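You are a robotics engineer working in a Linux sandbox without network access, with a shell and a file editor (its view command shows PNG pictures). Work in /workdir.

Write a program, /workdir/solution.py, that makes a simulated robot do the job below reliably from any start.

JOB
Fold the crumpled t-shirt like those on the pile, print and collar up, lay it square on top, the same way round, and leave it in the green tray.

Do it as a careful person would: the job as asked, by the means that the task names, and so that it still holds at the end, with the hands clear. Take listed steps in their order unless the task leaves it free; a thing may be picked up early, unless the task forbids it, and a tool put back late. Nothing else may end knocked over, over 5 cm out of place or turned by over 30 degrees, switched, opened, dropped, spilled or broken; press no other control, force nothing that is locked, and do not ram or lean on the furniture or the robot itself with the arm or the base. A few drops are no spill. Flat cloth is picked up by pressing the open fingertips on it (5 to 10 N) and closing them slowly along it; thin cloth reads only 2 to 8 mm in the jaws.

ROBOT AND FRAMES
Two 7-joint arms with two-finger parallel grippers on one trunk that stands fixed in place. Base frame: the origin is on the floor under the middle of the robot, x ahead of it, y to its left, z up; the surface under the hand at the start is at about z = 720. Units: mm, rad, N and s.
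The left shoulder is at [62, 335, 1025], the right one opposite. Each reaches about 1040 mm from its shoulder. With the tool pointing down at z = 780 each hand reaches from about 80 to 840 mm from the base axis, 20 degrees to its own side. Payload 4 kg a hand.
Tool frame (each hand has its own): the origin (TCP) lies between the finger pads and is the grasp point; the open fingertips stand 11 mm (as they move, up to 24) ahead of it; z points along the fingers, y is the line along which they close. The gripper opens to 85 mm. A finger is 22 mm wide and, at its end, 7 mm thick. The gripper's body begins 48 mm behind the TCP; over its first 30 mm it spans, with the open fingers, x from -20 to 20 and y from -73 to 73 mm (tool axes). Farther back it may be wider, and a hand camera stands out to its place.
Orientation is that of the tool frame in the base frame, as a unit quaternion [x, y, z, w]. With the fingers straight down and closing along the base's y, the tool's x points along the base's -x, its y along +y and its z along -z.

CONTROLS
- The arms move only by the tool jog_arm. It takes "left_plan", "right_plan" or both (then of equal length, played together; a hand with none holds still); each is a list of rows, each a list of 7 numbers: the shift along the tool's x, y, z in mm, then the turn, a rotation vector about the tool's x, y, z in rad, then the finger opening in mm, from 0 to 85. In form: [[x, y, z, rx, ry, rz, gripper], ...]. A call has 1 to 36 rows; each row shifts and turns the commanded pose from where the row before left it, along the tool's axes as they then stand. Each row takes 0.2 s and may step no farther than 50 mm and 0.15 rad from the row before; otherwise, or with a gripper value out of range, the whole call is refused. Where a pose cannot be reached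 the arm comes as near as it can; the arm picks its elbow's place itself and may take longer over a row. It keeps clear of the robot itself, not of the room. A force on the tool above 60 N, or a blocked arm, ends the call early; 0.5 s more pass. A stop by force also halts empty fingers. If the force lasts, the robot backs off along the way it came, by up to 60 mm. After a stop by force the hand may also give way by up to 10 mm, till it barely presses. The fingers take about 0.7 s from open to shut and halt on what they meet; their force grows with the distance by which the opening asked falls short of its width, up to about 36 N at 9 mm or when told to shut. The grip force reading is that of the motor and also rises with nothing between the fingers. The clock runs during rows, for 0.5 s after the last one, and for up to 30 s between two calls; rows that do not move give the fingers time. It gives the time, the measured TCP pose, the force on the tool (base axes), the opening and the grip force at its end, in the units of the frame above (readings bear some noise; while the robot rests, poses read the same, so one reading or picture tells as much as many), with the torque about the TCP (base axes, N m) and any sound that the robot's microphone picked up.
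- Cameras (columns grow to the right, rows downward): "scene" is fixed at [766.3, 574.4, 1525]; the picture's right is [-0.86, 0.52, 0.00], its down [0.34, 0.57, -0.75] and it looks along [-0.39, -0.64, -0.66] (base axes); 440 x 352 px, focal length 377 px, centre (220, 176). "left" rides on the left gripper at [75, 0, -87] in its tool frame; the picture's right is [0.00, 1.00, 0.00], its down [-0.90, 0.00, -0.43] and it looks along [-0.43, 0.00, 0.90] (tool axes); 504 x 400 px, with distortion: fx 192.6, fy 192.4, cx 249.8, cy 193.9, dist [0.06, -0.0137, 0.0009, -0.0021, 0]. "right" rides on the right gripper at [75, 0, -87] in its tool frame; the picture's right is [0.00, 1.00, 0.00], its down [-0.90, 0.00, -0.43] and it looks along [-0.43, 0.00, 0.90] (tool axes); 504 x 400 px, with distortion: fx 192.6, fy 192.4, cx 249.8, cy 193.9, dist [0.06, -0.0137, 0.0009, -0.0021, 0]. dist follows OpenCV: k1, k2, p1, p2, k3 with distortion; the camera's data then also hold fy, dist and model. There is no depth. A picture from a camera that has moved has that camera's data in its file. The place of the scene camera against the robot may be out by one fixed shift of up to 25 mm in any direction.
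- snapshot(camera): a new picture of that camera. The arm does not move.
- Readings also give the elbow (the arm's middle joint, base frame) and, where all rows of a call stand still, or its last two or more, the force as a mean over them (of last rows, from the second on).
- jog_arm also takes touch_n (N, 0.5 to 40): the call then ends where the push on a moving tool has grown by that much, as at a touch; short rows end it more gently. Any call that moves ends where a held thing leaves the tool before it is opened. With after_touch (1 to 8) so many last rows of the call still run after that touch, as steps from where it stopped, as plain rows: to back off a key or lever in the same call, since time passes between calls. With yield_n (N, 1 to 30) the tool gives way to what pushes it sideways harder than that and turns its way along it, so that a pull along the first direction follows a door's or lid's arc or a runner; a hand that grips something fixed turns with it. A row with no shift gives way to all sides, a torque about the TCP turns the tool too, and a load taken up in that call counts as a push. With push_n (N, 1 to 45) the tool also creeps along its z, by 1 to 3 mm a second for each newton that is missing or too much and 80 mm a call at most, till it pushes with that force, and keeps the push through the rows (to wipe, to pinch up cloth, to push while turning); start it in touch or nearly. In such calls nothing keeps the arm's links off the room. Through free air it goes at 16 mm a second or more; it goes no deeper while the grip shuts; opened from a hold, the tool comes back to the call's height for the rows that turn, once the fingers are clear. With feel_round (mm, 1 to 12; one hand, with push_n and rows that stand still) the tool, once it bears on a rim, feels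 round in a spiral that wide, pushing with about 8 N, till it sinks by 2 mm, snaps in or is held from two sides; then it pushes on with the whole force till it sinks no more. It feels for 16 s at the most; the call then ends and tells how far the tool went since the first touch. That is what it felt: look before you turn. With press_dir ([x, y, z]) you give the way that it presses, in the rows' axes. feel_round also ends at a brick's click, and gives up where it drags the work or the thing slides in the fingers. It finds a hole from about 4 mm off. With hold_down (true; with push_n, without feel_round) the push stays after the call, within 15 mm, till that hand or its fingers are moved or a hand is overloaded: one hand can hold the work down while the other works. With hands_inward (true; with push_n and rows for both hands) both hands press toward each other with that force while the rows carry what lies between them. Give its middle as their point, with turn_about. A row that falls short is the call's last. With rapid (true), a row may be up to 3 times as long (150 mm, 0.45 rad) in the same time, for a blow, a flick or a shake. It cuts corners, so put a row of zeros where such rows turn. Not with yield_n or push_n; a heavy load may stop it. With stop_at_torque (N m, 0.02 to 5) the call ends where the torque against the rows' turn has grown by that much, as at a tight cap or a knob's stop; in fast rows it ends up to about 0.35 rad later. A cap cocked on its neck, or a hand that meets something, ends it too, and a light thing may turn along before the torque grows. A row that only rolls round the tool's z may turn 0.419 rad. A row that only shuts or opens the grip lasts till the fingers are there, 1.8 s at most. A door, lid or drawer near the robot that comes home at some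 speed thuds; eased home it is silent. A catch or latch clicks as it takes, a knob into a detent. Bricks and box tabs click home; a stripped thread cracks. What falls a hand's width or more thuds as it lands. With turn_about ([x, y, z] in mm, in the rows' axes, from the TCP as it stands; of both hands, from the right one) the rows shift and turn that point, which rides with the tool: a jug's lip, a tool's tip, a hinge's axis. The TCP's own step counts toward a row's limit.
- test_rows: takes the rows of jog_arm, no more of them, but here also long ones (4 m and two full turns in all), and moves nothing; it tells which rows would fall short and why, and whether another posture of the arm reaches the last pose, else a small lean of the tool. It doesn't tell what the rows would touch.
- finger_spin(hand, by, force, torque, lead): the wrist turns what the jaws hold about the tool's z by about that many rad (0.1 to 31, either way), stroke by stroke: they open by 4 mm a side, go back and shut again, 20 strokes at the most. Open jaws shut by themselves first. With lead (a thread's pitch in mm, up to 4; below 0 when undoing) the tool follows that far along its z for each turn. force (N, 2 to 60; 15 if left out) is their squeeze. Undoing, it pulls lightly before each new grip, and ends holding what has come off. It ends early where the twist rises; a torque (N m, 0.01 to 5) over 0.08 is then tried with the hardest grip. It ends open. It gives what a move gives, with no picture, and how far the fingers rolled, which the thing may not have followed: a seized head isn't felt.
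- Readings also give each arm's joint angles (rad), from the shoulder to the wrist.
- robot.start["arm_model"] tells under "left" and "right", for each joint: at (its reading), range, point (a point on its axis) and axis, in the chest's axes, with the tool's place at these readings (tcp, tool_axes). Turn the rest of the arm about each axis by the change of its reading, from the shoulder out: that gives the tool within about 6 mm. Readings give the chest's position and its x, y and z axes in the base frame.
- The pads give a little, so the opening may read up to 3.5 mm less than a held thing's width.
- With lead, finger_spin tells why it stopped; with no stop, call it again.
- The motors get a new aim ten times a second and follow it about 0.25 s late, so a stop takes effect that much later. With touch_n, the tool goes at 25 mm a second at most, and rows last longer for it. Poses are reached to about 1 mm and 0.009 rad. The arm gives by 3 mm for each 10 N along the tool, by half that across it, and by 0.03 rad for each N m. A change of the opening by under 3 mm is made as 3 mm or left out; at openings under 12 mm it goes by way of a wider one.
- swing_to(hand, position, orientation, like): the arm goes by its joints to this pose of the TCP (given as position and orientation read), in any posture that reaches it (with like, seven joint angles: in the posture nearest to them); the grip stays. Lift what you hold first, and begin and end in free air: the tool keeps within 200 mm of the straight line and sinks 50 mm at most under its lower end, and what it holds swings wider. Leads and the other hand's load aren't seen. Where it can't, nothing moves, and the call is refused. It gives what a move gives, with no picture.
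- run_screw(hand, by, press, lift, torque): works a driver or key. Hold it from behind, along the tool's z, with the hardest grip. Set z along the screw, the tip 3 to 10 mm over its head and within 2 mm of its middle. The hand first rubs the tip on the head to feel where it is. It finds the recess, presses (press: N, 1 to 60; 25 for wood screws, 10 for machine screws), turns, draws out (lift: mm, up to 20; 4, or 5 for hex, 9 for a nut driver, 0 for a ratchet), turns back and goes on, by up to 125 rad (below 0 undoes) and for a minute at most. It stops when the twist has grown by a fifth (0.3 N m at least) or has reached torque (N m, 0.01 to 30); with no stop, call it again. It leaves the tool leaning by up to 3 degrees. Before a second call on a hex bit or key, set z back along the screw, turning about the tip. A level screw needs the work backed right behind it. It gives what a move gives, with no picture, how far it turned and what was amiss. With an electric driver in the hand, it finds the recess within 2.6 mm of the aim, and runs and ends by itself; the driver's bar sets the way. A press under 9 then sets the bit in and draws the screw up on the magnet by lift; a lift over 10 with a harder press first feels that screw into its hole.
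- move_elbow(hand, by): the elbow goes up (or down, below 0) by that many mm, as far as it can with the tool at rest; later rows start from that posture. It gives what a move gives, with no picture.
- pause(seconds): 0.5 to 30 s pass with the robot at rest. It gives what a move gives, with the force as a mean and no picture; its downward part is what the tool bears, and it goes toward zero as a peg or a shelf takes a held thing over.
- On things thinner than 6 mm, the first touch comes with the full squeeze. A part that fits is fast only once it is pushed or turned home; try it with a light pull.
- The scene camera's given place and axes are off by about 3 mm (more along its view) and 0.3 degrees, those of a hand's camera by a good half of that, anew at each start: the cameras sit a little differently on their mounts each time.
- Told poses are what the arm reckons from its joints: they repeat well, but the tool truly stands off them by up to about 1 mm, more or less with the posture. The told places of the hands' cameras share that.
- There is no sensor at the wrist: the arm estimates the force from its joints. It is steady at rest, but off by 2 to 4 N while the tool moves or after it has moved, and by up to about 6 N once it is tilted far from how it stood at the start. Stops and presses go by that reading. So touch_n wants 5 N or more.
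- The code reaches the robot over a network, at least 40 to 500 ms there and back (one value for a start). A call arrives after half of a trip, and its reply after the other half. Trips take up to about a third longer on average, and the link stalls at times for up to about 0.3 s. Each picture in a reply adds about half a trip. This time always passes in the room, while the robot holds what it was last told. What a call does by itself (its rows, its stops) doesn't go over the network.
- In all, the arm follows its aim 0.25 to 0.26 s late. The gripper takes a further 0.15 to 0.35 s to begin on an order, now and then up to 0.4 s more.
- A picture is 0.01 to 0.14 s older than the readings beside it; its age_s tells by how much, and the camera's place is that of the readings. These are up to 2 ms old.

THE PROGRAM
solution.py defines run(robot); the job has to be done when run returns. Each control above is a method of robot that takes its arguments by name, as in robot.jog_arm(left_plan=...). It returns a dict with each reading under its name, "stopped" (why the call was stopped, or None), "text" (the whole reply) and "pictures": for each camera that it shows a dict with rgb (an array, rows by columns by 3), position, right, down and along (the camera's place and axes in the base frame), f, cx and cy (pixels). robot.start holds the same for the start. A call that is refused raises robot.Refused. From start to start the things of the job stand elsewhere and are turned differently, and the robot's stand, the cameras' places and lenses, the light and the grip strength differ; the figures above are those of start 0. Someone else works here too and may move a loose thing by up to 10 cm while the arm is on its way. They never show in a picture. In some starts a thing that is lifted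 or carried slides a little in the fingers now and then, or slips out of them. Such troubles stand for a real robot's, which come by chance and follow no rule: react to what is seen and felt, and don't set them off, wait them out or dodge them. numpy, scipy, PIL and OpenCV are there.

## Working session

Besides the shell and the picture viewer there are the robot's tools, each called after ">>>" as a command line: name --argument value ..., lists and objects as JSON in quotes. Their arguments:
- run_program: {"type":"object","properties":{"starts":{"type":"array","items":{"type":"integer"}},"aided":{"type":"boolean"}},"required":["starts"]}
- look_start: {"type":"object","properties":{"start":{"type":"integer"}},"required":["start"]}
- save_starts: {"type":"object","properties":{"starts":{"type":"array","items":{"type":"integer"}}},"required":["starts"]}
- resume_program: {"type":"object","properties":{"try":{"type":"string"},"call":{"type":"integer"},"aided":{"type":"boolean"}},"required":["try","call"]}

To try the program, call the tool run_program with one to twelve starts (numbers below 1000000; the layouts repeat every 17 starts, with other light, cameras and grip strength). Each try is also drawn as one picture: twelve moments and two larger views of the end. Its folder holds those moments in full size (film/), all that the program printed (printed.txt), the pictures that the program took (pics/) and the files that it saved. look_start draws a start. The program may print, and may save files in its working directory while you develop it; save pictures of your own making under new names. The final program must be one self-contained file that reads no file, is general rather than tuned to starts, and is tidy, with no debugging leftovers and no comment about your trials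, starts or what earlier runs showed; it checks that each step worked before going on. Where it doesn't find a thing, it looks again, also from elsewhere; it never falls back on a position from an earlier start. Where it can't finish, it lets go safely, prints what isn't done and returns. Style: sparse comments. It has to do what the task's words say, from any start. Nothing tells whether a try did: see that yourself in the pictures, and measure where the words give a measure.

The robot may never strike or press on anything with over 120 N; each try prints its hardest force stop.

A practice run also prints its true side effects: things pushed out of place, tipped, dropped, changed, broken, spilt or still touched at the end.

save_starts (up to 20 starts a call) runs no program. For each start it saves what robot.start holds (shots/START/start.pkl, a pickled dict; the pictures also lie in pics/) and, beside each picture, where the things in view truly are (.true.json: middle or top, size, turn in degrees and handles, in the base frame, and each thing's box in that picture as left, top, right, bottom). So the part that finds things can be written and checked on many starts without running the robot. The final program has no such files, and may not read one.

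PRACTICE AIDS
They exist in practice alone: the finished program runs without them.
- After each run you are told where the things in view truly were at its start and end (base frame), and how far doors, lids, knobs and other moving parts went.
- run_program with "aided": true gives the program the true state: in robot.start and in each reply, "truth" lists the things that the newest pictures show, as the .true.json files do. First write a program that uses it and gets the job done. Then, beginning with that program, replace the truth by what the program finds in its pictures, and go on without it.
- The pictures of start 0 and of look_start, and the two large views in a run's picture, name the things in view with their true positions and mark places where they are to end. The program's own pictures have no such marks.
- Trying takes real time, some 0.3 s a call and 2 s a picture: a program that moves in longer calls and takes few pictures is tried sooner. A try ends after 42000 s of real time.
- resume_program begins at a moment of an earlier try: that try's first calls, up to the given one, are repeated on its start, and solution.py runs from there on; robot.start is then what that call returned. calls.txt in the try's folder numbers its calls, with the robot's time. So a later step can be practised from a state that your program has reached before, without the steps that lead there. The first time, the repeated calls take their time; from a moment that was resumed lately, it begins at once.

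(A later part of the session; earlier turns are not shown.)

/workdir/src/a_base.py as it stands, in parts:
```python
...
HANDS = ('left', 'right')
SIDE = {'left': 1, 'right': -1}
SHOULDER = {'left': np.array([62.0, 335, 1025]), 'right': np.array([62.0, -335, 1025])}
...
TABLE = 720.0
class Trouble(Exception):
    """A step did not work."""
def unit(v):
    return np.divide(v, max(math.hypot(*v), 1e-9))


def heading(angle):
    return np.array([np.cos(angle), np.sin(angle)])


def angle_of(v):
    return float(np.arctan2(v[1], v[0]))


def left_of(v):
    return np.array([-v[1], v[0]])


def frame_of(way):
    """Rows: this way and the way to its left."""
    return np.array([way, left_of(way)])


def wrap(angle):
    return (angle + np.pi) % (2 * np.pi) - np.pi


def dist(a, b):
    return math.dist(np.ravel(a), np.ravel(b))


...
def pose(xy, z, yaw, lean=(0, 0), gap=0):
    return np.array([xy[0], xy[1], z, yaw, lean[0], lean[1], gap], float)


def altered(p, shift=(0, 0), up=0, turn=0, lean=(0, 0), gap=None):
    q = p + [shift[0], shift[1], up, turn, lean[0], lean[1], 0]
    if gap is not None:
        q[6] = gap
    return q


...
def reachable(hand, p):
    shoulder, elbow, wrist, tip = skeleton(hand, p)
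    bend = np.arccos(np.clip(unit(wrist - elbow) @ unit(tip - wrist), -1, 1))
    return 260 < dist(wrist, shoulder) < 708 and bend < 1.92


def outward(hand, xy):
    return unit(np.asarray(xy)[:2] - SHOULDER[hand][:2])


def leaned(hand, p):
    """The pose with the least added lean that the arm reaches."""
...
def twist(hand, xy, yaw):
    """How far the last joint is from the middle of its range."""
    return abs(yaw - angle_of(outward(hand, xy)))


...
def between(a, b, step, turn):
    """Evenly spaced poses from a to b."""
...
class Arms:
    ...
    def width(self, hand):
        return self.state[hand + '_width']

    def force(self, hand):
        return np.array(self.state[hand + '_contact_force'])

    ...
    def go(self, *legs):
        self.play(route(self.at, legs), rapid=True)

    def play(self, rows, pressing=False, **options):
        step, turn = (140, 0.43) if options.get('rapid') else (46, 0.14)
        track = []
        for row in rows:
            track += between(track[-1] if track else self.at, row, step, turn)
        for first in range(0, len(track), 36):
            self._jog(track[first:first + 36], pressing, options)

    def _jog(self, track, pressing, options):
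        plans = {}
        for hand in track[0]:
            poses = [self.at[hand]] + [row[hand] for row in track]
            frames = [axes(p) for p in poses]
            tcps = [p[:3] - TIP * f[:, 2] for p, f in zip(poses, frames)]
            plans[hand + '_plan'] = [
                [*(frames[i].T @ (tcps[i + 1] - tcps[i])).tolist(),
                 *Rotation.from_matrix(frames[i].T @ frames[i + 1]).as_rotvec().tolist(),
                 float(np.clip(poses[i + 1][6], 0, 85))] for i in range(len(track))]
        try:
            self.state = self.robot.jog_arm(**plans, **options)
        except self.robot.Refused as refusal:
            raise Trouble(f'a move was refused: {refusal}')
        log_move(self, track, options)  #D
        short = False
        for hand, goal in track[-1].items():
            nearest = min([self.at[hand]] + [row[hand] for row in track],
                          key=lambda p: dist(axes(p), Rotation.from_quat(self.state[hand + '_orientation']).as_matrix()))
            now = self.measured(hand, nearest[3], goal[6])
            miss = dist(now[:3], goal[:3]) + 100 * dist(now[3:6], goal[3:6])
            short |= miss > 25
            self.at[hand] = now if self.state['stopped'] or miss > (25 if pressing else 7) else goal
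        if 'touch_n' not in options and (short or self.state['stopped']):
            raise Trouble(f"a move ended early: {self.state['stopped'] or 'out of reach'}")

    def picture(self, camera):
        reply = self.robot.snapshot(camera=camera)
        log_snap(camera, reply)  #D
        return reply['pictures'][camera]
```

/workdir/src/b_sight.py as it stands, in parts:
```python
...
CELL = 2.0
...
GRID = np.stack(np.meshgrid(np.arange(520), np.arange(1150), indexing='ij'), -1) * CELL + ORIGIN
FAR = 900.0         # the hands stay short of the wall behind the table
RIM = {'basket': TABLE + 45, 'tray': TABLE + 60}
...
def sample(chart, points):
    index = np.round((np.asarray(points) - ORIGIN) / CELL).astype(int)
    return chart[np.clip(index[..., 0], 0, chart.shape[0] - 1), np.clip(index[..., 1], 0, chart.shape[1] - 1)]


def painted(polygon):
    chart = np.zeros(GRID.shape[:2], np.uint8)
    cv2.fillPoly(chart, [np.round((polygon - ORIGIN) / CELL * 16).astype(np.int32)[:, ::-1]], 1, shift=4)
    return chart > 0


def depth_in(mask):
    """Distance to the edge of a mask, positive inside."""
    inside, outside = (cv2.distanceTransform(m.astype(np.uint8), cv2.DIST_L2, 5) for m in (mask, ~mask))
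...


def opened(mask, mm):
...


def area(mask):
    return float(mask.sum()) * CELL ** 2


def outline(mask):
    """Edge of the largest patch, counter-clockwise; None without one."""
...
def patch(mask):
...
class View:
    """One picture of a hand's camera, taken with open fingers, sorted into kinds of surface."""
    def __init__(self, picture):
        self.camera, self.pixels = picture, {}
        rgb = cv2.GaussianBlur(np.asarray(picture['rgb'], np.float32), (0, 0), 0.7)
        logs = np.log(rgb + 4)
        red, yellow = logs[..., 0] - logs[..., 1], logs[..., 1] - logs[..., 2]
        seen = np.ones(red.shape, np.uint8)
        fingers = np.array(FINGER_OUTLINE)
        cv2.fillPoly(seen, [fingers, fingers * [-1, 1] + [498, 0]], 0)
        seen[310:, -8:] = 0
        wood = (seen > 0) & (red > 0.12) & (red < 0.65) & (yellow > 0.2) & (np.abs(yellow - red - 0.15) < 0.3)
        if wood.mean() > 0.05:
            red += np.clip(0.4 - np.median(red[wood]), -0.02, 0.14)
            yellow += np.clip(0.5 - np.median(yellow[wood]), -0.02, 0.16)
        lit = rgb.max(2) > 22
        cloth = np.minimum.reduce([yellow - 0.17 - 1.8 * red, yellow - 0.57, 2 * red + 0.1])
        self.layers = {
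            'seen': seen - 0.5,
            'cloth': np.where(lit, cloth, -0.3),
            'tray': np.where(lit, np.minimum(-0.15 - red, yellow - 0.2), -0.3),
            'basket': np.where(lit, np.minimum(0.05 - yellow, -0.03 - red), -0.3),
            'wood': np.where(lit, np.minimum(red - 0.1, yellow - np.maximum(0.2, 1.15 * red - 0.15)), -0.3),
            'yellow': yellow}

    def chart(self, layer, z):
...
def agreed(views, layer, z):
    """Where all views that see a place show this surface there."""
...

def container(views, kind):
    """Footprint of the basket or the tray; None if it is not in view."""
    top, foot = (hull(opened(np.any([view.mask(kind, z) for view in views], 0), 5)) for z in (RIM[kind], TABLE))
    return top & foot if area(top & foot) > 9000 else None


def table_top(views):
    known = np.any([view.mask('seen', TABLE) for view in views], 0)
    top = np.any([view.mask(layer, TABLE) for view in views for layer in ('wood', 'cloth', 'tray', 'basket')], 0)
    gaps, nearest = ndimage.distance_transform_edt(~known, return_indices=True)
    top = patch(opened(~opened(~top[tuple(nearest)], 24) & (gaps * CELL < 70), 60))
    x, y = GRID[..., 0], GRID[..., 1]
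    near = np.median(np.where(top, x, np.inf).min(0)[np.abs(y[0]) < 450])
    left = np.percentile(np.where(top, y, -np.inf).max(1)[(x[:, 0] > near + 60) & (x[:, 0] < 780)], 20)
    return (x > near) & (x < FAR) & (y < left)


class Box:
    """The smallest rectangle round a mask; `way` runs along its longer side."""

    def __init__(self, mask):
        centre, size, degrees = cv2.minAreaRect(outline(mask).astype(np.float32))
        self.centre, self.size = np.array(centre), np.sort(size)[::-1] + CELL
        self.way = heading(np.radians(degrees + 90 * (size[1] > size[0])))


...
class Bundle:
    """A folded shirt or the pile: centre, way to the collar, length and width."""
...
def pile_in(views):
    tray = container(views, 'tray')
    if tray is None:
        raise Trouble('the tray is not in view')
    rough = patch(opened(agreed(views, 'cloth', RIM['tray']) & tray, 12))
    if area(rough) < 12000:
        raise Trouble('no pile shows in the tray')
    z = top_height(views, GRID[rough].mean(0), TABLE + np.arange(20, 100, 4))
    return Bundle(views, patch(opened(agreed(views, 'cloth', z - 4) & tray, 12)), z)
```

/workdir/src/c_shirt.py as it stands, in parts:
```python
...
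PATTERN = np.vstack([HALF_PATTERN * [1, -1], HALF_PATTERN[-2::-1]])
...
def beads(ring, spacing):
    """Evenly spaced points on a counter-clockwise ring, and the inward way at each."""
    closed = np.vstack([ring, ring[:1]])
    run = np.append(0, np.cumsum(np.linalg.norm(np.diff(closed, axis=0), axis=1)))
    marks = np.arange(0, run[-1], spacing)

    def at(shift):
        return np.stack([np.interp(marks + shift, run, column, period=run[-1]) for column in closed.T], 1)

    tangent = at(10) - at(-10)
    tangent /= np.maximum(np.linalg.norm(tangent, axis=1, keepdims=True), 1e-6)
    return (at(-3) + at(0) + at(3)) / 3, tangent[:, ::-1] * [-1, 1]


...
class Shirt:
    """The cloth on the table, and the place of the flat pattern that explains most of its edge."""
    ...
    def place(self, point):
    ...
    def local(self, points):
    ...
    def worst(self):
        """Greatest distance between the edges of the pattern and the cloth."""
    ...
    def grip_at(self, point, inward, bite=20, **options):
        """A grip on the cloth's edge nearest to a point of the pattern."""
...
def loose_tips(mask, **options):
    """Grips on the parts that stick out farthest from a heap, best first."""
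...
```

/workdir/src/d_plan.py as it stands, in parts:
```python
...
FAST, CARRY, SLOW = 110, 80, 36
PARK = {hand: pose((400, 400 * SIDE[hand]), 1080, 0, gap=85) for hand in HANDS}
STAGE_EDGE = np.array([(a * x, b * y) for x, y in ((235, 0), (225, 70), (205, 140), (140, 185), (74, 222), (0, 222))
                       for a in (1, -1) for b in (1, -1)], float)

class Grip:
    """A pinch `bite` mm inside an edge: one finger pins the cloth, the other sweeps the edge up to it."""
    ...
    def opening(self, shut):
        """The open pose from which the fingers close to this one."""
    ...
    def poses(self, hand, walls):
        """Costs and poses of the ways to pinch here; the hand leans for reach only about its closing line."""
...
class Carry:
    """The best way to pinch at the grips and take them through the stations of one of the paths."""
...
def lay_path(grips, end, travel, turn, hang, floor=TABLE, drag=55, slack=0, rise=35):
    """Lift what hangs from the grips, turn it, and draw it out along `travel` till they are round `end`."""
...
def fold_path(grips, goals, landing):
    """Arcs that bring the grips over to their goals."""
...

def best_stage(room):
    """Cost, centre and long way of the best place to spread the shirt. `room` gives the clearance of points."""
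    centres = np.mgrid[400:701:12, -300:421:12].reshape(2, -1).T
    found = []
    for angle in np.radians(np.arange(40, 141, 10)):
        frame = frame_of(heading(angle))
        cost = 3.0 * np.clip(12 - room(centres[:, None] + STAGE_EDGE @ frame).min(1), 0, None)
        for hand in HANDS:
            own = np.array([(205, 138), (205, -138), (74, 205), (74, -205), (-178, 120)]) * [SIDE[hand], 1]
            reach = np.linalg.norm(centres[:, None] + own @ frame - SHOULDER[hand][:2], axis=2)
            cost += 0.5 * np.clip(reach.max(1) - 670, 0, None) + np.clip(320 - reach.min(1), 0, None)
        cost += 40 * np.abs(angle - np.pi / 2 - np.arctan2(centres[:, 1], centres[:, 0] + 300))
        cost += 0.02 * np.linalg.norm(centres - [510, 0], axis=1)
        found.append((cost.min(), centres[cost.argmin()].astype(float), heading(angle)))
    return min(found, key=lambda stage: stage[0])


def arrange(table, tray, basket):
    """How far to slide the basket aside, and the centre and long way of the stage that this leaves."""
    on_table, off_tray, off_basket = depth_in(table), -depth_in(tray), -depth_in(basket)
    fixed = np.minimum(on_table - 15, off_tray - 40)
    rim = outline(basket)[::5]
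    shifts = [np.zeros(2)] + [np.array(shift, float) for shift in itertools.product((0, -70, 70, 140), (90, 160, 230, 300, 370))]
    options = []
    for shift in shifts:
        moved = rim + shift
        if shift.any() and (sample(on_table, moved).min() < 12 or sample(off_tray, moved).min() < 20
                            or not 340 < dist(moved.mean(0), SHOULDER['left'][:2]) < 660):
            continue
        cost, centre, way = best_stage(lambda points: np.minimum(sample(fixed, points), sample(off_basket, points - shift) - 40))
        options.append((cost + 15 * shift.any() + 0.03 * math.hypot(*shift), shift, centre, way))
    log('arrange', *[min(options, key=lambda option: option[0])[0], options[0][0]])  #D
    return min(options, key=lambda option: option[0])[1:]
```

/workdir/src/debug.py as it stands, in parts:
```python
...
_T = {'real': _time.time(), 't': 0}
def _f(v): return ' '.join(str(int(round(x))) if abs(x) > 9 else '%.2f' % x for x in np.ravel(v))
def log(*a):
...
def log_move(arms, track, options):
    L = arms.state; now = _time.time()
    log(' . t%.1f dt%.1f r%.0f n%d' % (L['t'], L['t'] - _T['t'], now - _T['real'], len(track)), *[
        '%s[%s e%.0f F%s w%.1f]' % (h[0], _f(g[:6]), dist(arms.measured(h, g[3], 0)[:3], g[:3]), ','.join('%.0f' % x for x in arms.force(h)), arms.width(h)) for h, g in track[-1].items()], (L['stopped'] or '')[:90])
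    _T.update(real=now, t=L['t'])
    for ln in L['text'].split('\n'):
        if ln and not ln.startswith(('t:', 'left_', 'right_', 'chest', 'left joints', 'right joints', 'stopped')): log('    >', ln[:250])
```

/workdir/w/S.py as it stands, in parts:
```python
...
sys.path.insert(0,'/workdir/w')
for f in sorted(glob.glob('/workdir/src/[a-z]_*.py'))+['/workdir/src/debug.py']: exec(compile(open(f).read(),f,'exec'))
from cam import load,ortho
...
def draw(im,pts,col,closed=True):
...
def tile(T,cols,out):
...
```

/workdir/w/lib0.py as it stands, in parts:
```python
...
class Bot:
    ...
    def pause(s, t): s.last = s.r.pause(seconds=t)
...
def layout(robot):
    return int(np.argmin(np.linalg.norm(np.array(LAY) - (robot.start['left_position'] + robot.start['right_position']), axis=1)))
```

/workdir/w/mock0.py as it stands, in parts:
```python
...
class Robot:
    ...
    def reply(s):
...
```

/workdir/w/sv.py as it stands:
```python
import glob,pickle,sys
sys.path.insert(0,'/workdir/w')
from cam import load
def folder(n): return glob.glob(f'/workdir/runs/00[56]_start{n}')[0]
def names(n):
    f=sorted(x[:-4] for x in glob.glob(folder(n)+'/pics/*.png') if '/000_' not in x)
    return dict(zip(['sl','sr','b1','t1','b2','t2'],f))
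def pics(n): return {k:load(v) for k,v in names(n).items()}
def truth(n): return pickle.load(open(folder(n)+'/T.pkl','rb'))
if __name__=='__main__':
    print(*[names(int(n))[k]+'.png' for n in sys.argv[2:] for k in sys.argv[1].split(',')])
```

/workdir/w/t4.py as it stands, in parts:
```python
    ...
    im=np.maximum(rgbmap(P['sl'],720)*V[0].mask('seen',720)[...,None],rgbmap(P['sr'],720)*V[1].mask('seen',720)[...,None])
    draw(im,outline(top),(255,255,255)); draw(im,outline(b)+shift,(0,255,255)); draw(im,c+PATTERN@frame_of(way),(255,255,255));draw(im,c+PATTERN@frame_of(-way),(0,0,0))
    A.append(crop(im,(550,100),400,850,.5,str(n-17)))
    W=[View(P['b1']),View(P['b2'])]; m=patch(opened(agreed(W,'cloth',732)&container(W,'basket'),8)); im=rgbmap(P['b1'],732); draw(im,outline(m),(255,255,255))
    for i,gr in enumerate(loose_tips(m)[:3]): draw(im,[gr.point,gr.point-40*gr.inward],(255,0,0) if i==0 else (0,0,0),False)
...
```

View /workdir/w/m0.png

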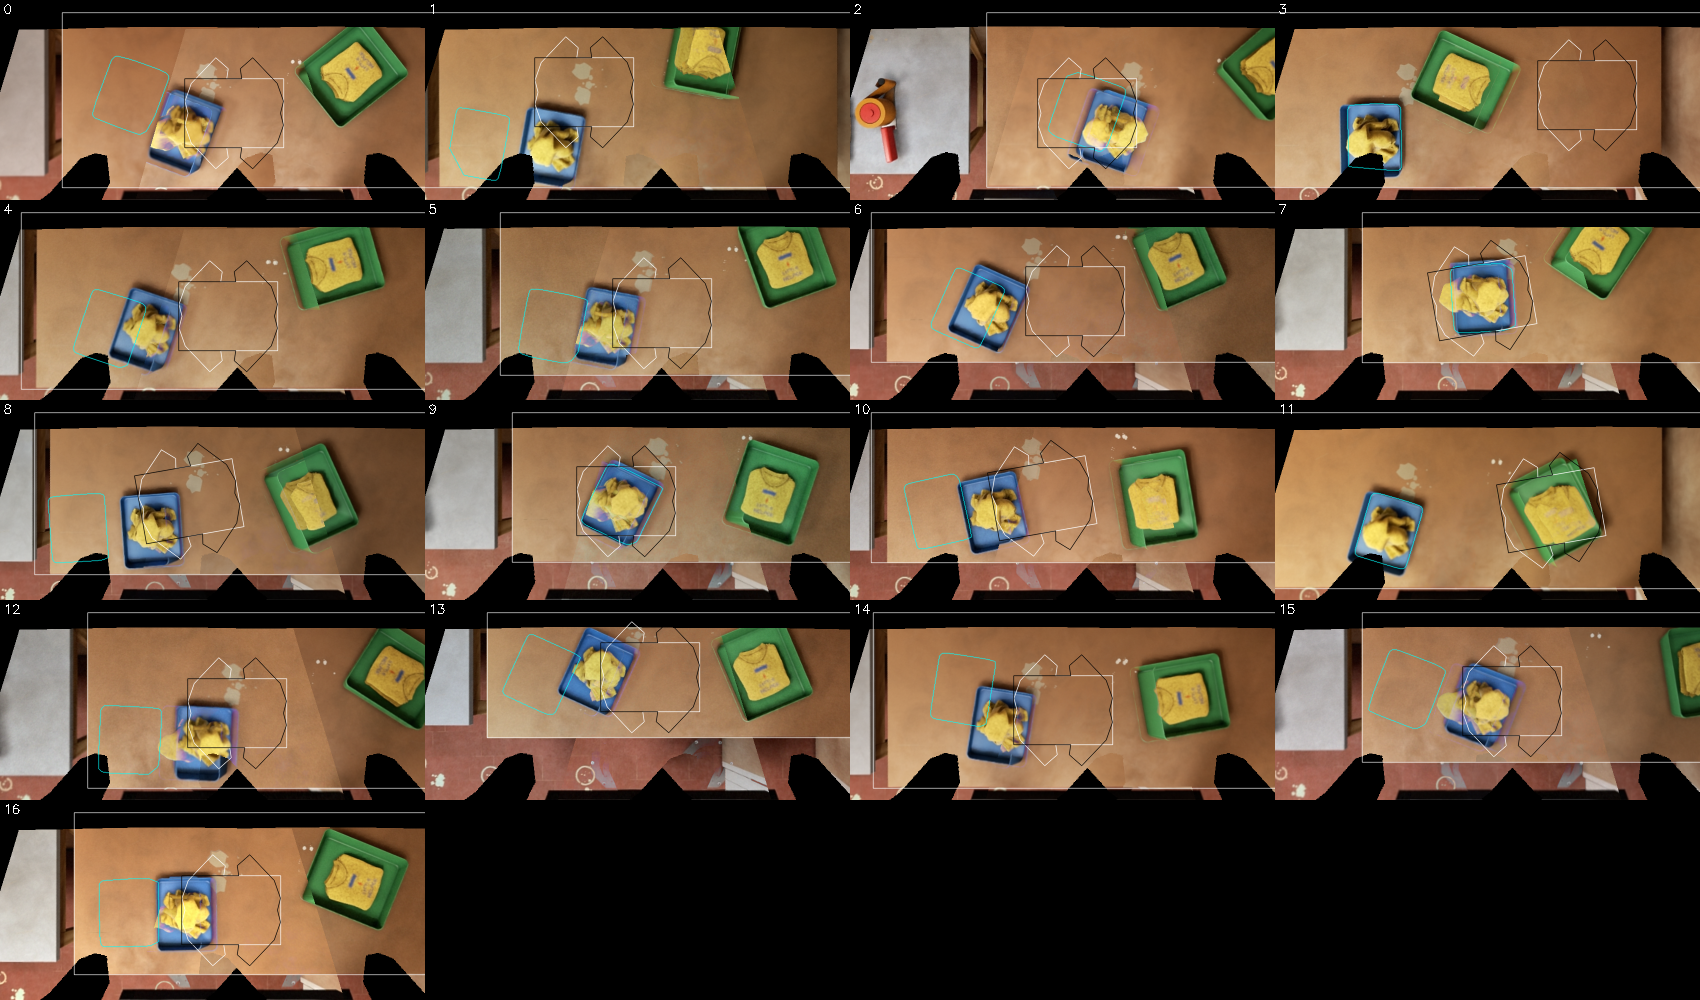

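View /workdir/w/m1.png

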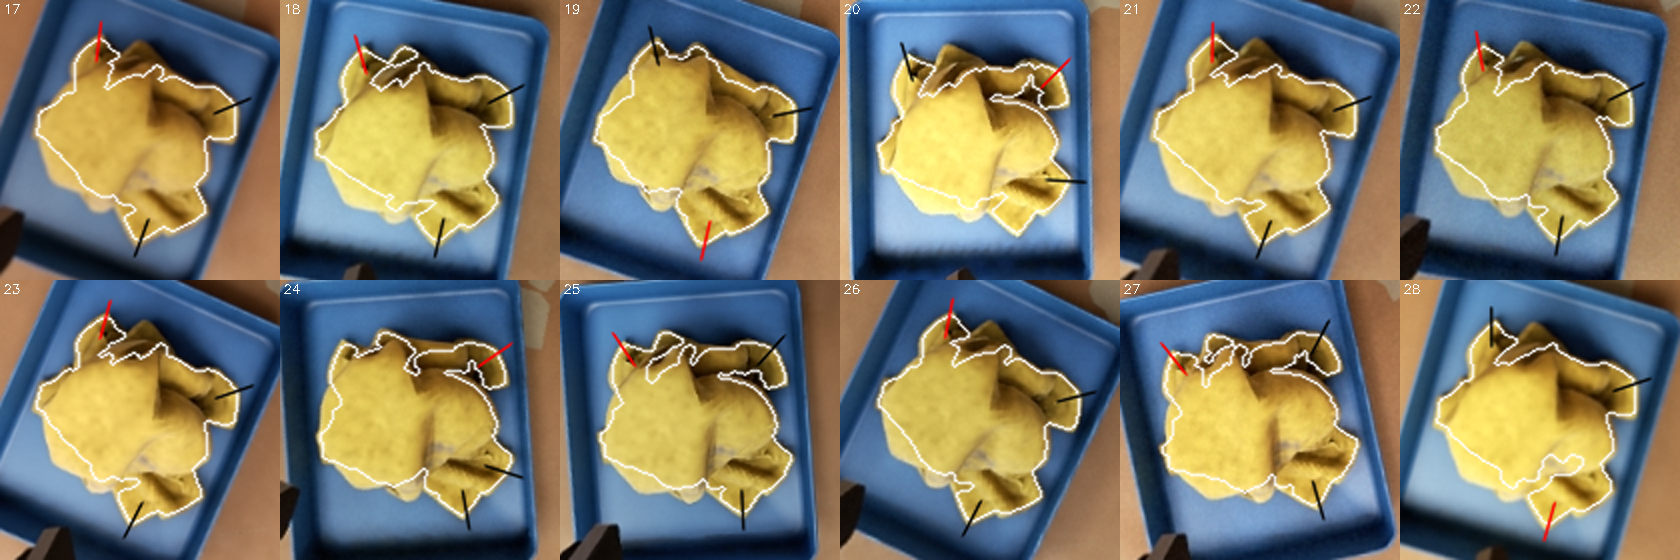

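```bash
cd /workdir && python3 - <<'E'
s=open('src/d_plan.py').read()
a=s.index('def best_stage'); b=s.index('def arrange')
s=s[:a]+'''def strain(centres, way):
    """How far the hands would have to stretch or cramp to fold a shirt that lies at these centres."""
    frame, cost = frame_of(way), 0
    near = -np.sign(frame[1, 0])
    for hand in HANDS:
        if SIDE[hand] * way[1] > 0:
            own = [(74, 205), (74, -205), (165, -110 * near), (-110, 70 * near)]
        else:
            own = [(-180, 125), (-180, -125), (140, 100 * near)]
        reach = np.linalg.norm(centres[:, None] + own @ frame - SHOULDER[hand][:2], axis=2)
        cost += 0.5 * np.clip(reach.max(1) - 670, 0, None) + np.clip(290 - reach.min(1), 0, None)
    return cost


def best_stage(room):
    """Cost, centre and way to the collar of the best place to spread the shirt; `room` gives points' clearance."""
    centres = np.mgrid[400:701:12, -300:421:12].reshape(2, -1).T
    found = []
    for angle in np.radians(np.arange(40, 141, 10)):
        cost = 3.0 * np.clip(12 - room(centres[:, None] + STAGE @ frame_of(heading(angle))).min(1), 0, None)
        cost += 40 * np.abs(angle - np.pi / 2 - np.arctan2(centres[:, 1], centres[:, 0] + 300))
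        cost += 0.03 * np.linalg.norm(centres - [510, 0], axis=1)
        for way in (heading(angle), -heading(angle)):
            total = cost + strain(centres, way)
            found.append((total.min(), centres[total.argmin()].astype(float), way))
    return min(found, key=lambda stage: stage[0])


'''+s[b:]
s=s.replace('''STAGE_EDGE = np.array([(a * x, b * y) for x, y in ((235, 0), (225, 70), (205, 140), (140, 185), (74, 222), (0, 222))
                       for a in (1, -1) for b in (1, -1)], float)''','''STAGE = np.array([(a * x, b * y) for x, y in ((235, 0), (225, 70), (205, 140), (140, 185), (74, 222), (0, 222), (90, 70))
                  for a in (1, -1) for b in (1, -1)], float)''')
s=s.replace("shifts = [np.zeros(2)] + [np.array(shift, float) for shift in itertools.product((0, -70, 70, 140), (90, 160, 230, 300, 370))]","shifts = [np.zeros(2)] + [np.array(shift, float) for shift in itertools.product((0, -70, 70, 140), range(80, 561, 40))]")
s=s.replace("sample(on_table, moved).min() < 12","sample(on_table, moved).min() < 5")
open('src/d_plan.py','w').write(s)
s=open('src/b_sight.py').read()
s=s.replace("    return (x > near) & (x < FAR) & (y < left)","    return (x > near) & (x < FAR) & (y < left - 50)")
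s=s.replace("opened(~opened(~top[tuple(nearest)], 24) &","opened(closed(top[tuple(nearest)], 24) &")
s=s.replace('''def area(mask):''','''def closed(mask, mm):
    return ~opened(~mask, mm)


def area(mask):''')
s=s.replace('''def container(views''','''def cloth_in(views, z, within):
    """The largest piece of cloth within a region, with its dark folds filled in."""
    return patch(opened(closed(agreed(views, 'cloth', z) & within, 22), 8))


def container(views''')
s=s.replace("rough = patch(opened(agreed(views, 'cloth', RIM['tray']) & tray, 12))","rough = cloth_in(views, RIM['tray'], tray)").replace("patch(opened(agreed(views, 'cloth', z - 4) & tray, 12))","cloth_in(views, z - 4, tray)")
open('src/b_sight.py','w').write(s)
s=open('src/c_shirt.py').read()
s=s.replace("closed = np.vstack","loop = np.vstack").replace("np.diff(closed,","np.diff(loop,").replace("in closed.T","in loop.T")
open('src/c_shirt.py','w').write(s)
s=open('w/t4.py').read()
s=s.replace("patch(opened(agreed(W,'cloth',732)&container(W,'basket'),8))","cloth_in(W,732,container(W,'basket'))").replace(";draw(im,c+PATTERN@frame_of(-way),(0,0,0))","")
open('w/t4.py','w').write(s)
E
python3 w/t4.py | paste - -; python3 - <<'E'
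import cv2,numpy as np
a,b=cv2.imread('/workdir/w/m0.png'),cv2.imread('/workdir/w/m1.png'); cv2.imwrite('/workdir/w/m0.png',np.vstack([a[:,:1680],b]))
E
```

```text
arrange 24 258	0 0.00 240 460 0.00 90 0.27
arrange 115 191	1 0.00 280 448 288 -90 0.33
arrange 96 259	2 140 280 472 -216 90 0.36
arrange 89 89	3 0.00 0.00 448 -264 90 0.24
arrange 22 119	4 0.00 120 484 36 90 0.37
arrange 25 181	5 0.00 160 496 -60 -90 0.25
arrange 52 129	6 0.00 120 556 60 90 0.25
arrange 151 272	7 -70 280 508 24 90 0.38
arrange 70 310	8 0.00 280 544 192 100 0.28
arrange 135 262	9 140 200 532 12 -110 0.26
arrange 73 312	10 0.00 240 556 180 100 0.30
arrange 124 330	11 0.00 240 448 312 -90 0.38
arrange 25 203	12 70 280 460 0.00 90 0.25
arrange 170 303	13 0.00 200 628 36 90 0.21
arrange 26 225	14 0.00 200 496 108 100 0.41
arrange 57 154	15 140 240 556 -60 -90 0.24
arrange 28 267	16 0.00 240 508 36 100 0.34
```

View /workdir/w/m0.png

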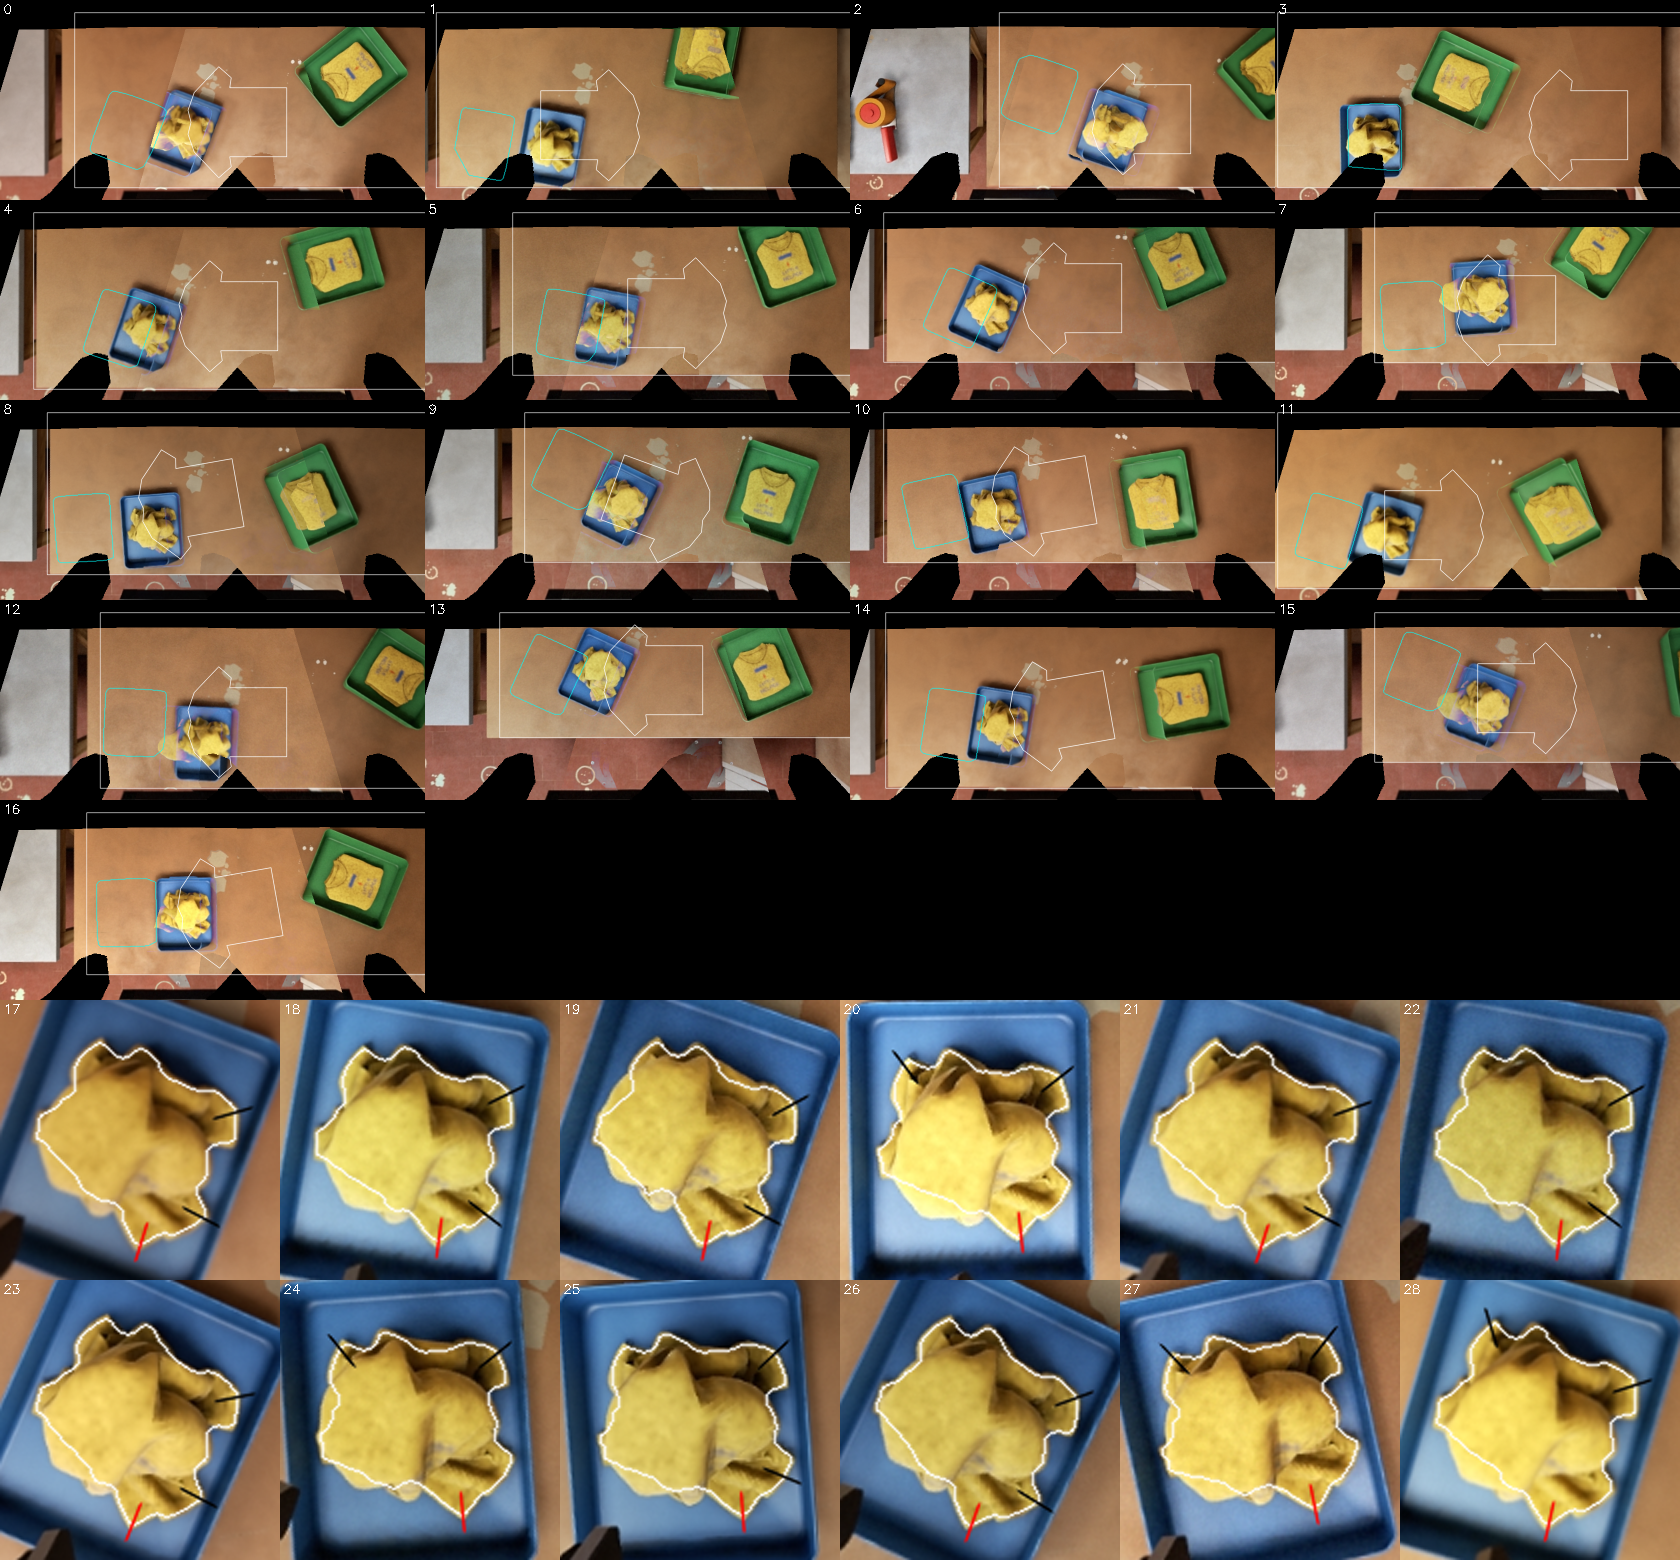

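```bash
cd /workdir && python3 - <<'E'
s=open('src/d_plan.py').read()
s=s.replace("        cost = 3.0 * np.clip(12 - room(centres[:, None] + STAGE @ frame_of(heading(angle))).min(1), 0, None)\n","        cost = 0.3 * np.clip(14 - room(centres[:, None] + STAGE @ frame_of(heading(angle))).min(1), 0, None) ** 2\n")
s=s.replace("sample(on_table, moved).min() < 5","sample(on_table, moved).min() < 0")
s=s.replace("range(80, 561, 40)","range(80, 561, 25)")
open('src/d_plan.py','w').write(s)
s=open('src/b_sight.py').read()
a=s.index('def table_top'); b=s.index('class Box')
s=s[:a]+'''def table_top(views):
    """The table, from its near edge and from where its colour or brightness breaks off on the left."""
    x, y = GRID[:, 0, 0], GRID[0, :, 1]
    known = np.any([view.mask('seen', TABLE) for view in views], 0)
    top = np.any([view.mask(layer, TABLE) for view in views for layer in ('wood', 'cloth', 'tray', 'basket')], 0)
    gaps, nearest = ndimage.distance_transform_edt(~known, return_indices=True)
    top = patch(opened(closed(top[tuple(nearest)], 24) & (gaps * CELL < 70), 60))
    near = np.median(x[top.argmax(0)][np.abs(y) < 450])
    rows = (x > max(near + 30, 340)) & (x < 800)
    light = np.percentile(views[0].chart('light', TABLE)[rows], 70, axis=0)
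    ends = (top[rows].mean(0) < 0.3) | (np.roll(light, 6) - light > 0.25)
    left = y[ends & (y > 250)].min(initial=y[-1])
    return (GRID[..., 0] > near) & (GRID[..., 0] < FAR) & (GRID[..., 1] < left)


'''+s[b:]
s=s.replace("'yellow': yellow}","'yellow': yellow,\n            'light': logs[..., 1]}")
open('src/b_sight.py','w').write(s)
E
cat > src/e_job.py <<'E'
# ---------------------------------------------------------------- the job

class Job:
    def __init__(self, robot):
        self.arms = Arms(robot)
        self.basket_home = None

    # ---- looking

    def look(self, centre, apart=170):
        """Views from both hands over a place on the table."""
        facing = unit(np.add(centre, [300, 0]))
        self.arms.go((FAST, {hand: pose(centre - 90 * facing + SIDE[hand] * apart * left_of(facing), 1120,
                                        angle_of(facing), 0.2 * facing, 85) for hand in HANDS}))
        return [View(self.arms.picture(hand)) for hand in HANDS]

    def peer(self, hand, centre, z=940):
        """Two close views from one hand."""
        facing, views = outward(hand, centre), []
        for side in (-50, 50):
            spot = leaned(hand, pose(centre - 25 * facing + side * left_of(facing), z, angle_of(facing), 0.2 * facing, 85))
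            self.arms.go((FAST, {**PARK, hand: altered(spot, -300 * (spot[4:6] - 0.2 * facing))}))
            views.append(View(self.arms.picture(hand)))
        return views

    def survey(self):
        views = []
        for centre, apart in (((570, 0), 330), ((700, 0), 470), ((450, 0), 470)):
            views += self.look(np.array(centre, float), apart)
            self.basket, self.tray = container(views, 'basket'), container(views, 'tray')
            if self.basket is not None and self.tray is not None:
                self.table = table_top(views)
                return
        raise Trouble('the basket and the tray were not both found')

    def walls(self):
        return np.minimum(np.abs(depth_in(self.basket)), np.abs(depth_in(self.tray)))

    def see_basket(self):
        views = self.peer('left', GRID[self.basket].mean(0))
        found = container(views, 'basket')
        if found is None:
            self.survey()
            raise Trouble('the basket is not where it was')
        self.basket = found
        return cloth_in(views, TABLE + 12, found)

    def see_pile(self):
        views = self.peer('right', GRID[self.tray].mean(0))
        found = container(views, 'tray')
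        if found is None:
            self.survey()
            raise Trouble('the tray is not where it was')
        self.tray = found
        return views

    def see_cloth(self, centre=None, z=TABLE + 4):
        views = self.look(self.stage if centre is None else centre)
        mask = cloth_in(views, z, self.table & (depth_in(self.tray) < -10))
        if area(mask) < 6000:
            raise Trouble('the shirt is not on the table')
        return views, mask

    # ---- pinching and carrying

    def pinch(self, carry, feel=False):
        arms = self.arms
        ready = {hand: grip.opening(carry.shut[hand]) for hand, grip in carry.grips.items()}
        rest = {hand: carry.shut[hand] for hand in HANDS if hand not in ready}
        over = [{**rest, **{hand: altered(p, up=up) for hand, p in ready.items()}} for up in (130, 30)]
        arms.go((FAST, over[0]), (50, over[1]), *([] if feel else [(15, ready)]))
        if feel:
            arms.play([{hand: altered(p, up=-3) for hand, p in ready.items()}], touch_n=6)
        shut = {}
        for hand, p in ready.items():
            lift = max(arms.at[hand][2] - p[2], 0) + np.clip((arms.force(hand)[2] - 5) / 3.3, 0, 15)
            shut[hand] = altered(carry.shut[hand], up=lift)
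        closing = between(arms.at, shut, 5, 1)
        arms.play(closing, pressing=True, tolerant=True)
        for _ in range(2):
            if max(arms.width(hand) for hand in ready) > 9 and min(arms.squeeze(hand) for hand in ready) < 25:
                arms.wait()
        log('pinched', *[arms.width(hand) for hand in ready], *[arms.squeeze(hand) for hand in ready])  #D
        if min(arms.width(hand) for hand in ready) < EMPTY:
            self.release(dict.fromkeys(ready, np.zeros(2)))
            raise Trouble('a pinch came up empty')

    def release(self, ways):
        """Open the fingers and draw them off the cloth, each hand along its way."""
        at = self.arms.at
        self.arms.go((FAST, {hand: altered(at[hand], gap=22) for hand in ways}),
                     (14, {hand: altered(at[hand], 22 * way, 8, gap=26) for hand, way in ways.items()}),
                     (60, {hand: altered(at[hand], 35 * way, 110, gap=40) for hand, way in ways.items()}))

    def carry(self, grips, paths, feel=False):
        carry = Carry(self.arms.at, grips, paths, self.walls())
        self.pinch(carry, feel)
        self.arms.go(*carry.legs)
        log('carried', *[self.arms.width(hand) for hand in carry.grips])  #D
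        self.release({hand: unit(carry.legs[-1][1][hand][:2] - carry.legs[-3][1][hand][:2]) for hand in carry.grips})

    def let_go(self):
        """Set down over the stage whatever is held, and clear the hands."""
        arms = self.arms
        holding = [hand for hand in HANDS if arms.at[hand][6] == 0 and arms.width(hand) >= EMPTY]
        if holding:
            shift = self.stage - np.mean([arms.at[hand][:2] for hand in holding], 0)
            low = max(arms.at[hand][2] for hand in holding) < TABLE + 150
            if not low:
                over = {hand: altered(arms.at[hand], shift) for hand in holding}
                arms.go((CARRY, {**PARK, **over}), (60, {hand: pose(p, TABLE + 60, p[3]) for hand, p in over.items()}))
        arms.go((FAST, {hand: altered(p, gap=max(p[6], 30)) for hand, p in arms.at.items()}),
                (60, {hand: altered(p, up=max(0, 900 - p[2]), gap=max(p[6], 30)) for hand, p in arms.at.items()}))

    # ---- the basket

    def slide_basket(self, heap, centre, way):
        """Take the basket by its rim and slide it to this place and way round."""
        box = Box(self.basket)
        turn = wrap(2 * (angle_of(way) - angle_of(box.way))) / 2
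        off_cloth, options = -depth_in(heap), []
        for normal, half in zip((*frame_of(box.way), *-frame_of(box.way)), np.tile(box.size / 2, 2)):
            for along in (0, -55, 55):
                spot = box.centre + (half - 3) * normal + along * left_of(normal)
                goal = centre + (spot - box.centre) @ frame_of(heading(turn))
                if heap.any() and sample(off_cloth, spot) < 24:
                    continue
                for cost, p in Grip(spot, -normal, 0, floor=RIM['basket'] - 22, swivel=0).poses('left', None):
                    end = pose(goal, p[2], p[3] + turn, p[4:6] @ frame_of(heading(turn)))
                    if reachable('left', end) and twist('left', goal, end[3]) < 2.55:
                        options.append((cost + 0.1 * abs(p[3]) + 0.002 * abs(along) + 0.001 * dist(spot, (400, 335)), p, end))
        if not options:
            raise Trouble('the basket cannot be slid there')
        _, p, end = min(options, key=lambda option: option[0])
        self.arms.go((FAST, {**PARK, 'left': altered(p, up=150, gap=34)}), (50, {'left': altered(p, gap=34)}), (FAST, {'left': p}))
        self.arms.go((40, {'left': end}), (40, {'left': end}))
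        self.arms.go((FAST, {'left': altered(end, gap=30)}), (60, {'left': altered(end, up=120, gap=30)}))
        self.basket = painted(centre + (outline(self.basket) - box.centre) @ frame_of(heading(turn)))

    def make_room(self):
        self.pile = pile_in(self.see_pile())
        log('pile', self.pile.centre, angle_of(self.pile.way), self.pile.length, self.pile.width, self.pile.z)  #D
        heap = self.see_basket()
        shift, self.stage, self.way = arrange(self.table, self.tray, self.basket)
        log('stage', shift, self.stage, angle_of(self.way))  #D
        if shift.any():
            self.basket_home = Box(self.basket)
            self.slide_basket(heap, self.basket_home.centre + shift, self.basket_home.way)

    def put_basket_back(self):
        heap = self.see_basket()
        self.slide_basket(heap, self.basket_home.centre, self.basket_home.way)

    # ---- spreading

    def draw_out(self, tips, feel):
        """Lift the shirt by one tip and lay it out as a strip."""
        for grip in tips[:3]:
            paths = [(lay_path([grip], self.stage + 205 * travel, travel, wrap(angle_of(travel) - angle_of(-grip.inward)) * share, 430, drag=40, rise=70), 0.3 - 0.3 * share)
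                     for travel in (self.way, -self.way) for share in (0, 1)]
            try:
                return self.carry([grip], paths, feel)
            except Trouble as trouble:
                log('draw_out', trouble)  #D
                if 'cannot' not in str(trouble):
                    raise
        raise Trouble('no tip of the shirt can be pinched')

    def spread(self, grips, keep, travels, hang, slack):
        """Lift the shirt by two grips and lay it flat. `keep` is the way of travel that keeps the same face up."""
        paths = []
        for travel, extra in travels:
            for way in keep:
                for turn in wrap(angle_of(travel) - angle_of(way)) + np.array([0, -2, 2]) * np.pi:
                    if abs(turn) < 3.7:
                        paths.append((lay_path(grips, self.stage + (hang - 10) / 2 * travel, travel, turn, hang, slack=slack), extra))
        self.carry(grips, paths)

    def unfold(self):
        self.draw_out(loose_tips(self.see_basket(), floor=TABLE + 4), True)
        last = None
        for _ in range(7):
            try:
                shirt = Shirt(*self.see_cloth())
                exposure = {hold: shirt.exposure(hold) for hold in HOLDS}
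                log('SHIRT', shirt.score, shirt.centre, angle_of(shirt.way), 'worst', shirt.worst(), 'area', area(shirt.mask), 'bar', shirt.bar, *[x for kv in exposure.items() for x in kv])  #D
                if shirt.worst() < 28 and shirt.bar is None:
                    return shirt
                holds = [hold for hold in HOLDS if exposure[hold] < 12 and shirt.score > 0.45]
                holds.sort(key=lambda hold: (hold == 'sleeves', hold == last))
                last = holds[0] if holds else None
                log('HOLD', last)  #D
                if holds:
                    grips = shirt.grips(last)
                    out = left_of(unit(grips[1].point - grips[0].point)) * (-1 if last == 'hem' else 1)
                    collar = -1 if last == 'hem' else 1
                    travels = [(collar * way, 0.01 * strain(self.stage[None], way)[0]) for way in (self.way, -self.way)]
                    self.spread(grips, [out if shirt.bar is None else -out], travels, 375 if last != 'sleeves' else 275, 6)
                    continue
                grips = shirt.ends()
                if dist(grips[0].point, grips[1].point) > 350:
                    out = left_of(unit(grips[1].point - grips[0].point))
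                    self.spread(grips, [out, -out], [(left_of(self.way), 0), (-left_of(self.way), 0)], 290, 15)
                else:
                    self.draw_out(loose_tips(shirt.mask), True)
            except Trouble as trouble:
                log('TROUBLE', trouble)  #D
                self.let_go()
        raise Trouble('the shirt does not come to lie flat')

    # ---- folding

    def fold_side(self, shirt, side):
        half = self.pile.width / 2 + VARIANT['half']
        grips = [shirt.grip_at((HEM[0] + 24, side * HEM[1]), (0, -side), 16), shirt.grip_at((SLEEVE[0], side * SLEEVE[1]), (0, -side), 24)]
        goals = [shirt.place((along, side * (2 * half + 9) - across)) for along, across in shirt.local(np.array([grip.point for grip in grips]))]
        self.carry(grips, [(fold_path(grips, goals, TABLE + 12), 0)])

    def fold_over(self, shirt):
        grips = [shirt.grip_at((190, side * 58), (-1, 0), 30, thick=5, swivel=0.8) for side in (1, -1)]
        crease = NECK[0] - self.pile.length - 14
        goals = [shirt.place((2 * crease + 16 - along, across)) for along, across in shirt.local(np.array([grip.point for grip in grips]))]
        self.carry(grips, [(fold_path(grips, goals, TABLE + 20), 0)])

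    def see_bundle(self, centre):
        views, mask = self.see_cloth(centre, TABLE + 12)
        bundle = Bundle(views, mask, TABLE + 20)
        log('BUNDLE', bundle.centre, angle_of(bundle.way), bundle.length, bundle.width, (bundle.bar - bundle.centre) @ frame_of(bundle.way).T)  #D
        return bundle

    def stack(self, bundle):
        end = VARIANT['end']
        out = end * bundle.way
        bite = 45 if end > 0 else 30
        grip = Grip(bundle.centre + bundle.length / 2 * out, -out, bite, thick=12, gap=bite + 25, swivel=0)
        travel, reach = end * self.pile.way, bundle.length / 2 - bite
        turns = wrap(angle_of(travel) - angle_of(out)) + np.array([0, -2, 2]) * np.pi
        self.carry([grip], [(lay_path([grip], self.pile.centre + reach * travel, travel, turn, bundle.length - bite,
                                      self.pile.z + 4, 25, rise=75), 0) for turn in turns], True)

    def work(self):
        self.survey()
        self.make_room()
        shirt = self.unfold()
        for side in (1, -1):
            self.fold_side(shirt, side)
            views, mask = self.see_cloth(shirt.centre)
            shirt.edge, shirt.inward = beads(outline(mask), 5)
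        self.fold_over(shirt)
        bundle = self.see_bundle(shirt.centre - 100 * shirt.way)
        self.arms.picture('scene')  #D
        self.pile = pile_in(self.see_pile())
        self.stack(bundle)
        self.see_pile()
        if self.basket_home:
            self.put_basket_back()


EMPTY = 1.0
VARIANT = {}


def run(robot):
    pick = int(robot.start['right_position'][0] * 10)
    VARIANT.update(end=(1, -1)[pick % 2], half=(0, -5)[pick // 2 % 2])
    log('VARIANT', VARIANT)  #D
    job = Job(robot)
    try:
        job.work()
    except Trouble as trouble:
        print('Not done:', trouble)
        job.let_go()
    job.arms.go((FAST, PARK))
E
python3 - <<'E'
s=open('/workdir/src/a_base.py').read()
s=s.replace("def play(self, rows, pressing=False, **options):","def play(self, rows, pressing=False, tolerant=False, **options):").replace("self._jog(track[first:first + 36], pressing, options)","self._jog(track[first:first + 36], pressing, tolerant or 'touch_n' in options, options)").replace("def _jog(self, track, pressing, options):","def _jog(self, track, pressing, tolerant, options):").replace("if 'touch_n' not in options and (short","if not tolerant and (short")
s=s.replace('''    def force(self, hand):''','''    def squeeze(self, hand):
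        return self.state[hand + '_grip_force']

    def wait(self):
        self.state = self.robot.pause(seconds=0.5)

    def force(self, hand):''')
open('/workdir/src/a_base.py','w').write(s)
s=open('/workdir/src/debug.py').read()
s=s.replace("w%.1f]' %","w%.1f g%.0f]' %").replace("arms.width(h)) for h","arms.width(h), arms.squeeze(h)) for h").replace("_f(g[:6])","_f(g[:4])+' l%.2f' % math.hypot(*g[4:6])")
s+='''def log_snap(camera, reply):
    _T['n'] = _T.get('n', 0) + 1
    for x in reply.get('truth') or []:
        if x['name'] == 'yellow t-shirt' and camera != 'left': log('  truth', camera, *['%s=%s' % (k, _f(v) if not isinstance(v, str) else v) for k, v in x.items() if k not in ('name', 'box', 'corners')])
'''
open('/workdir/src/debug.py','w').write(s)
E
grep -h "jog" runs/004_start{0,1,5,6}/printed.txt | grep -o "\], [0-9.]*)" | sort | uniq -c | sort -k3 -n | head -20; python3 w/t4.py | paste - -
```

```text
arrange 24 1469	0 70 230 460 0.00 90 0.43
arrange 115 970	1 70 255 448 288 -90 0.39
arrange 69 1053	2 140 330 532 -180 -100 0.48
arrange 89 89	3 0.00 0.00 448 -264 90 0.42
arrange 22 417	4 0.00 105 448 24 90 0.44
arrange 24 734	5 0.00 130 520 -84 -100 0.35
arrange 52 468	6 0.00 105 556 60 90 0.28
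arrange 250 1803	7 140 330 532 60 120 0.55
arrange 69 1863	8 0.00 255 544 192 100 0.37
arrange 82 1816	9 140 255 556 24 -110 0.42
arrange 73 1952	10 0.00 230 556 180 100 0.48
arrange 124 1292	11 70 230 448 312 -90 0.63
arrange 25 452	12 0.00 305 472 0.00 90 0.36
arrange 2340 2340	13 0.00 0.00 580 -60 120 0.03
arrange 25 1153	14 0.00 180 496 96 100 0.57
arrange 57 158	15 0.00 255 556 -60 -90 0.41
arrange 29 1895	16 0.00 280 520 72 100 0.59
```

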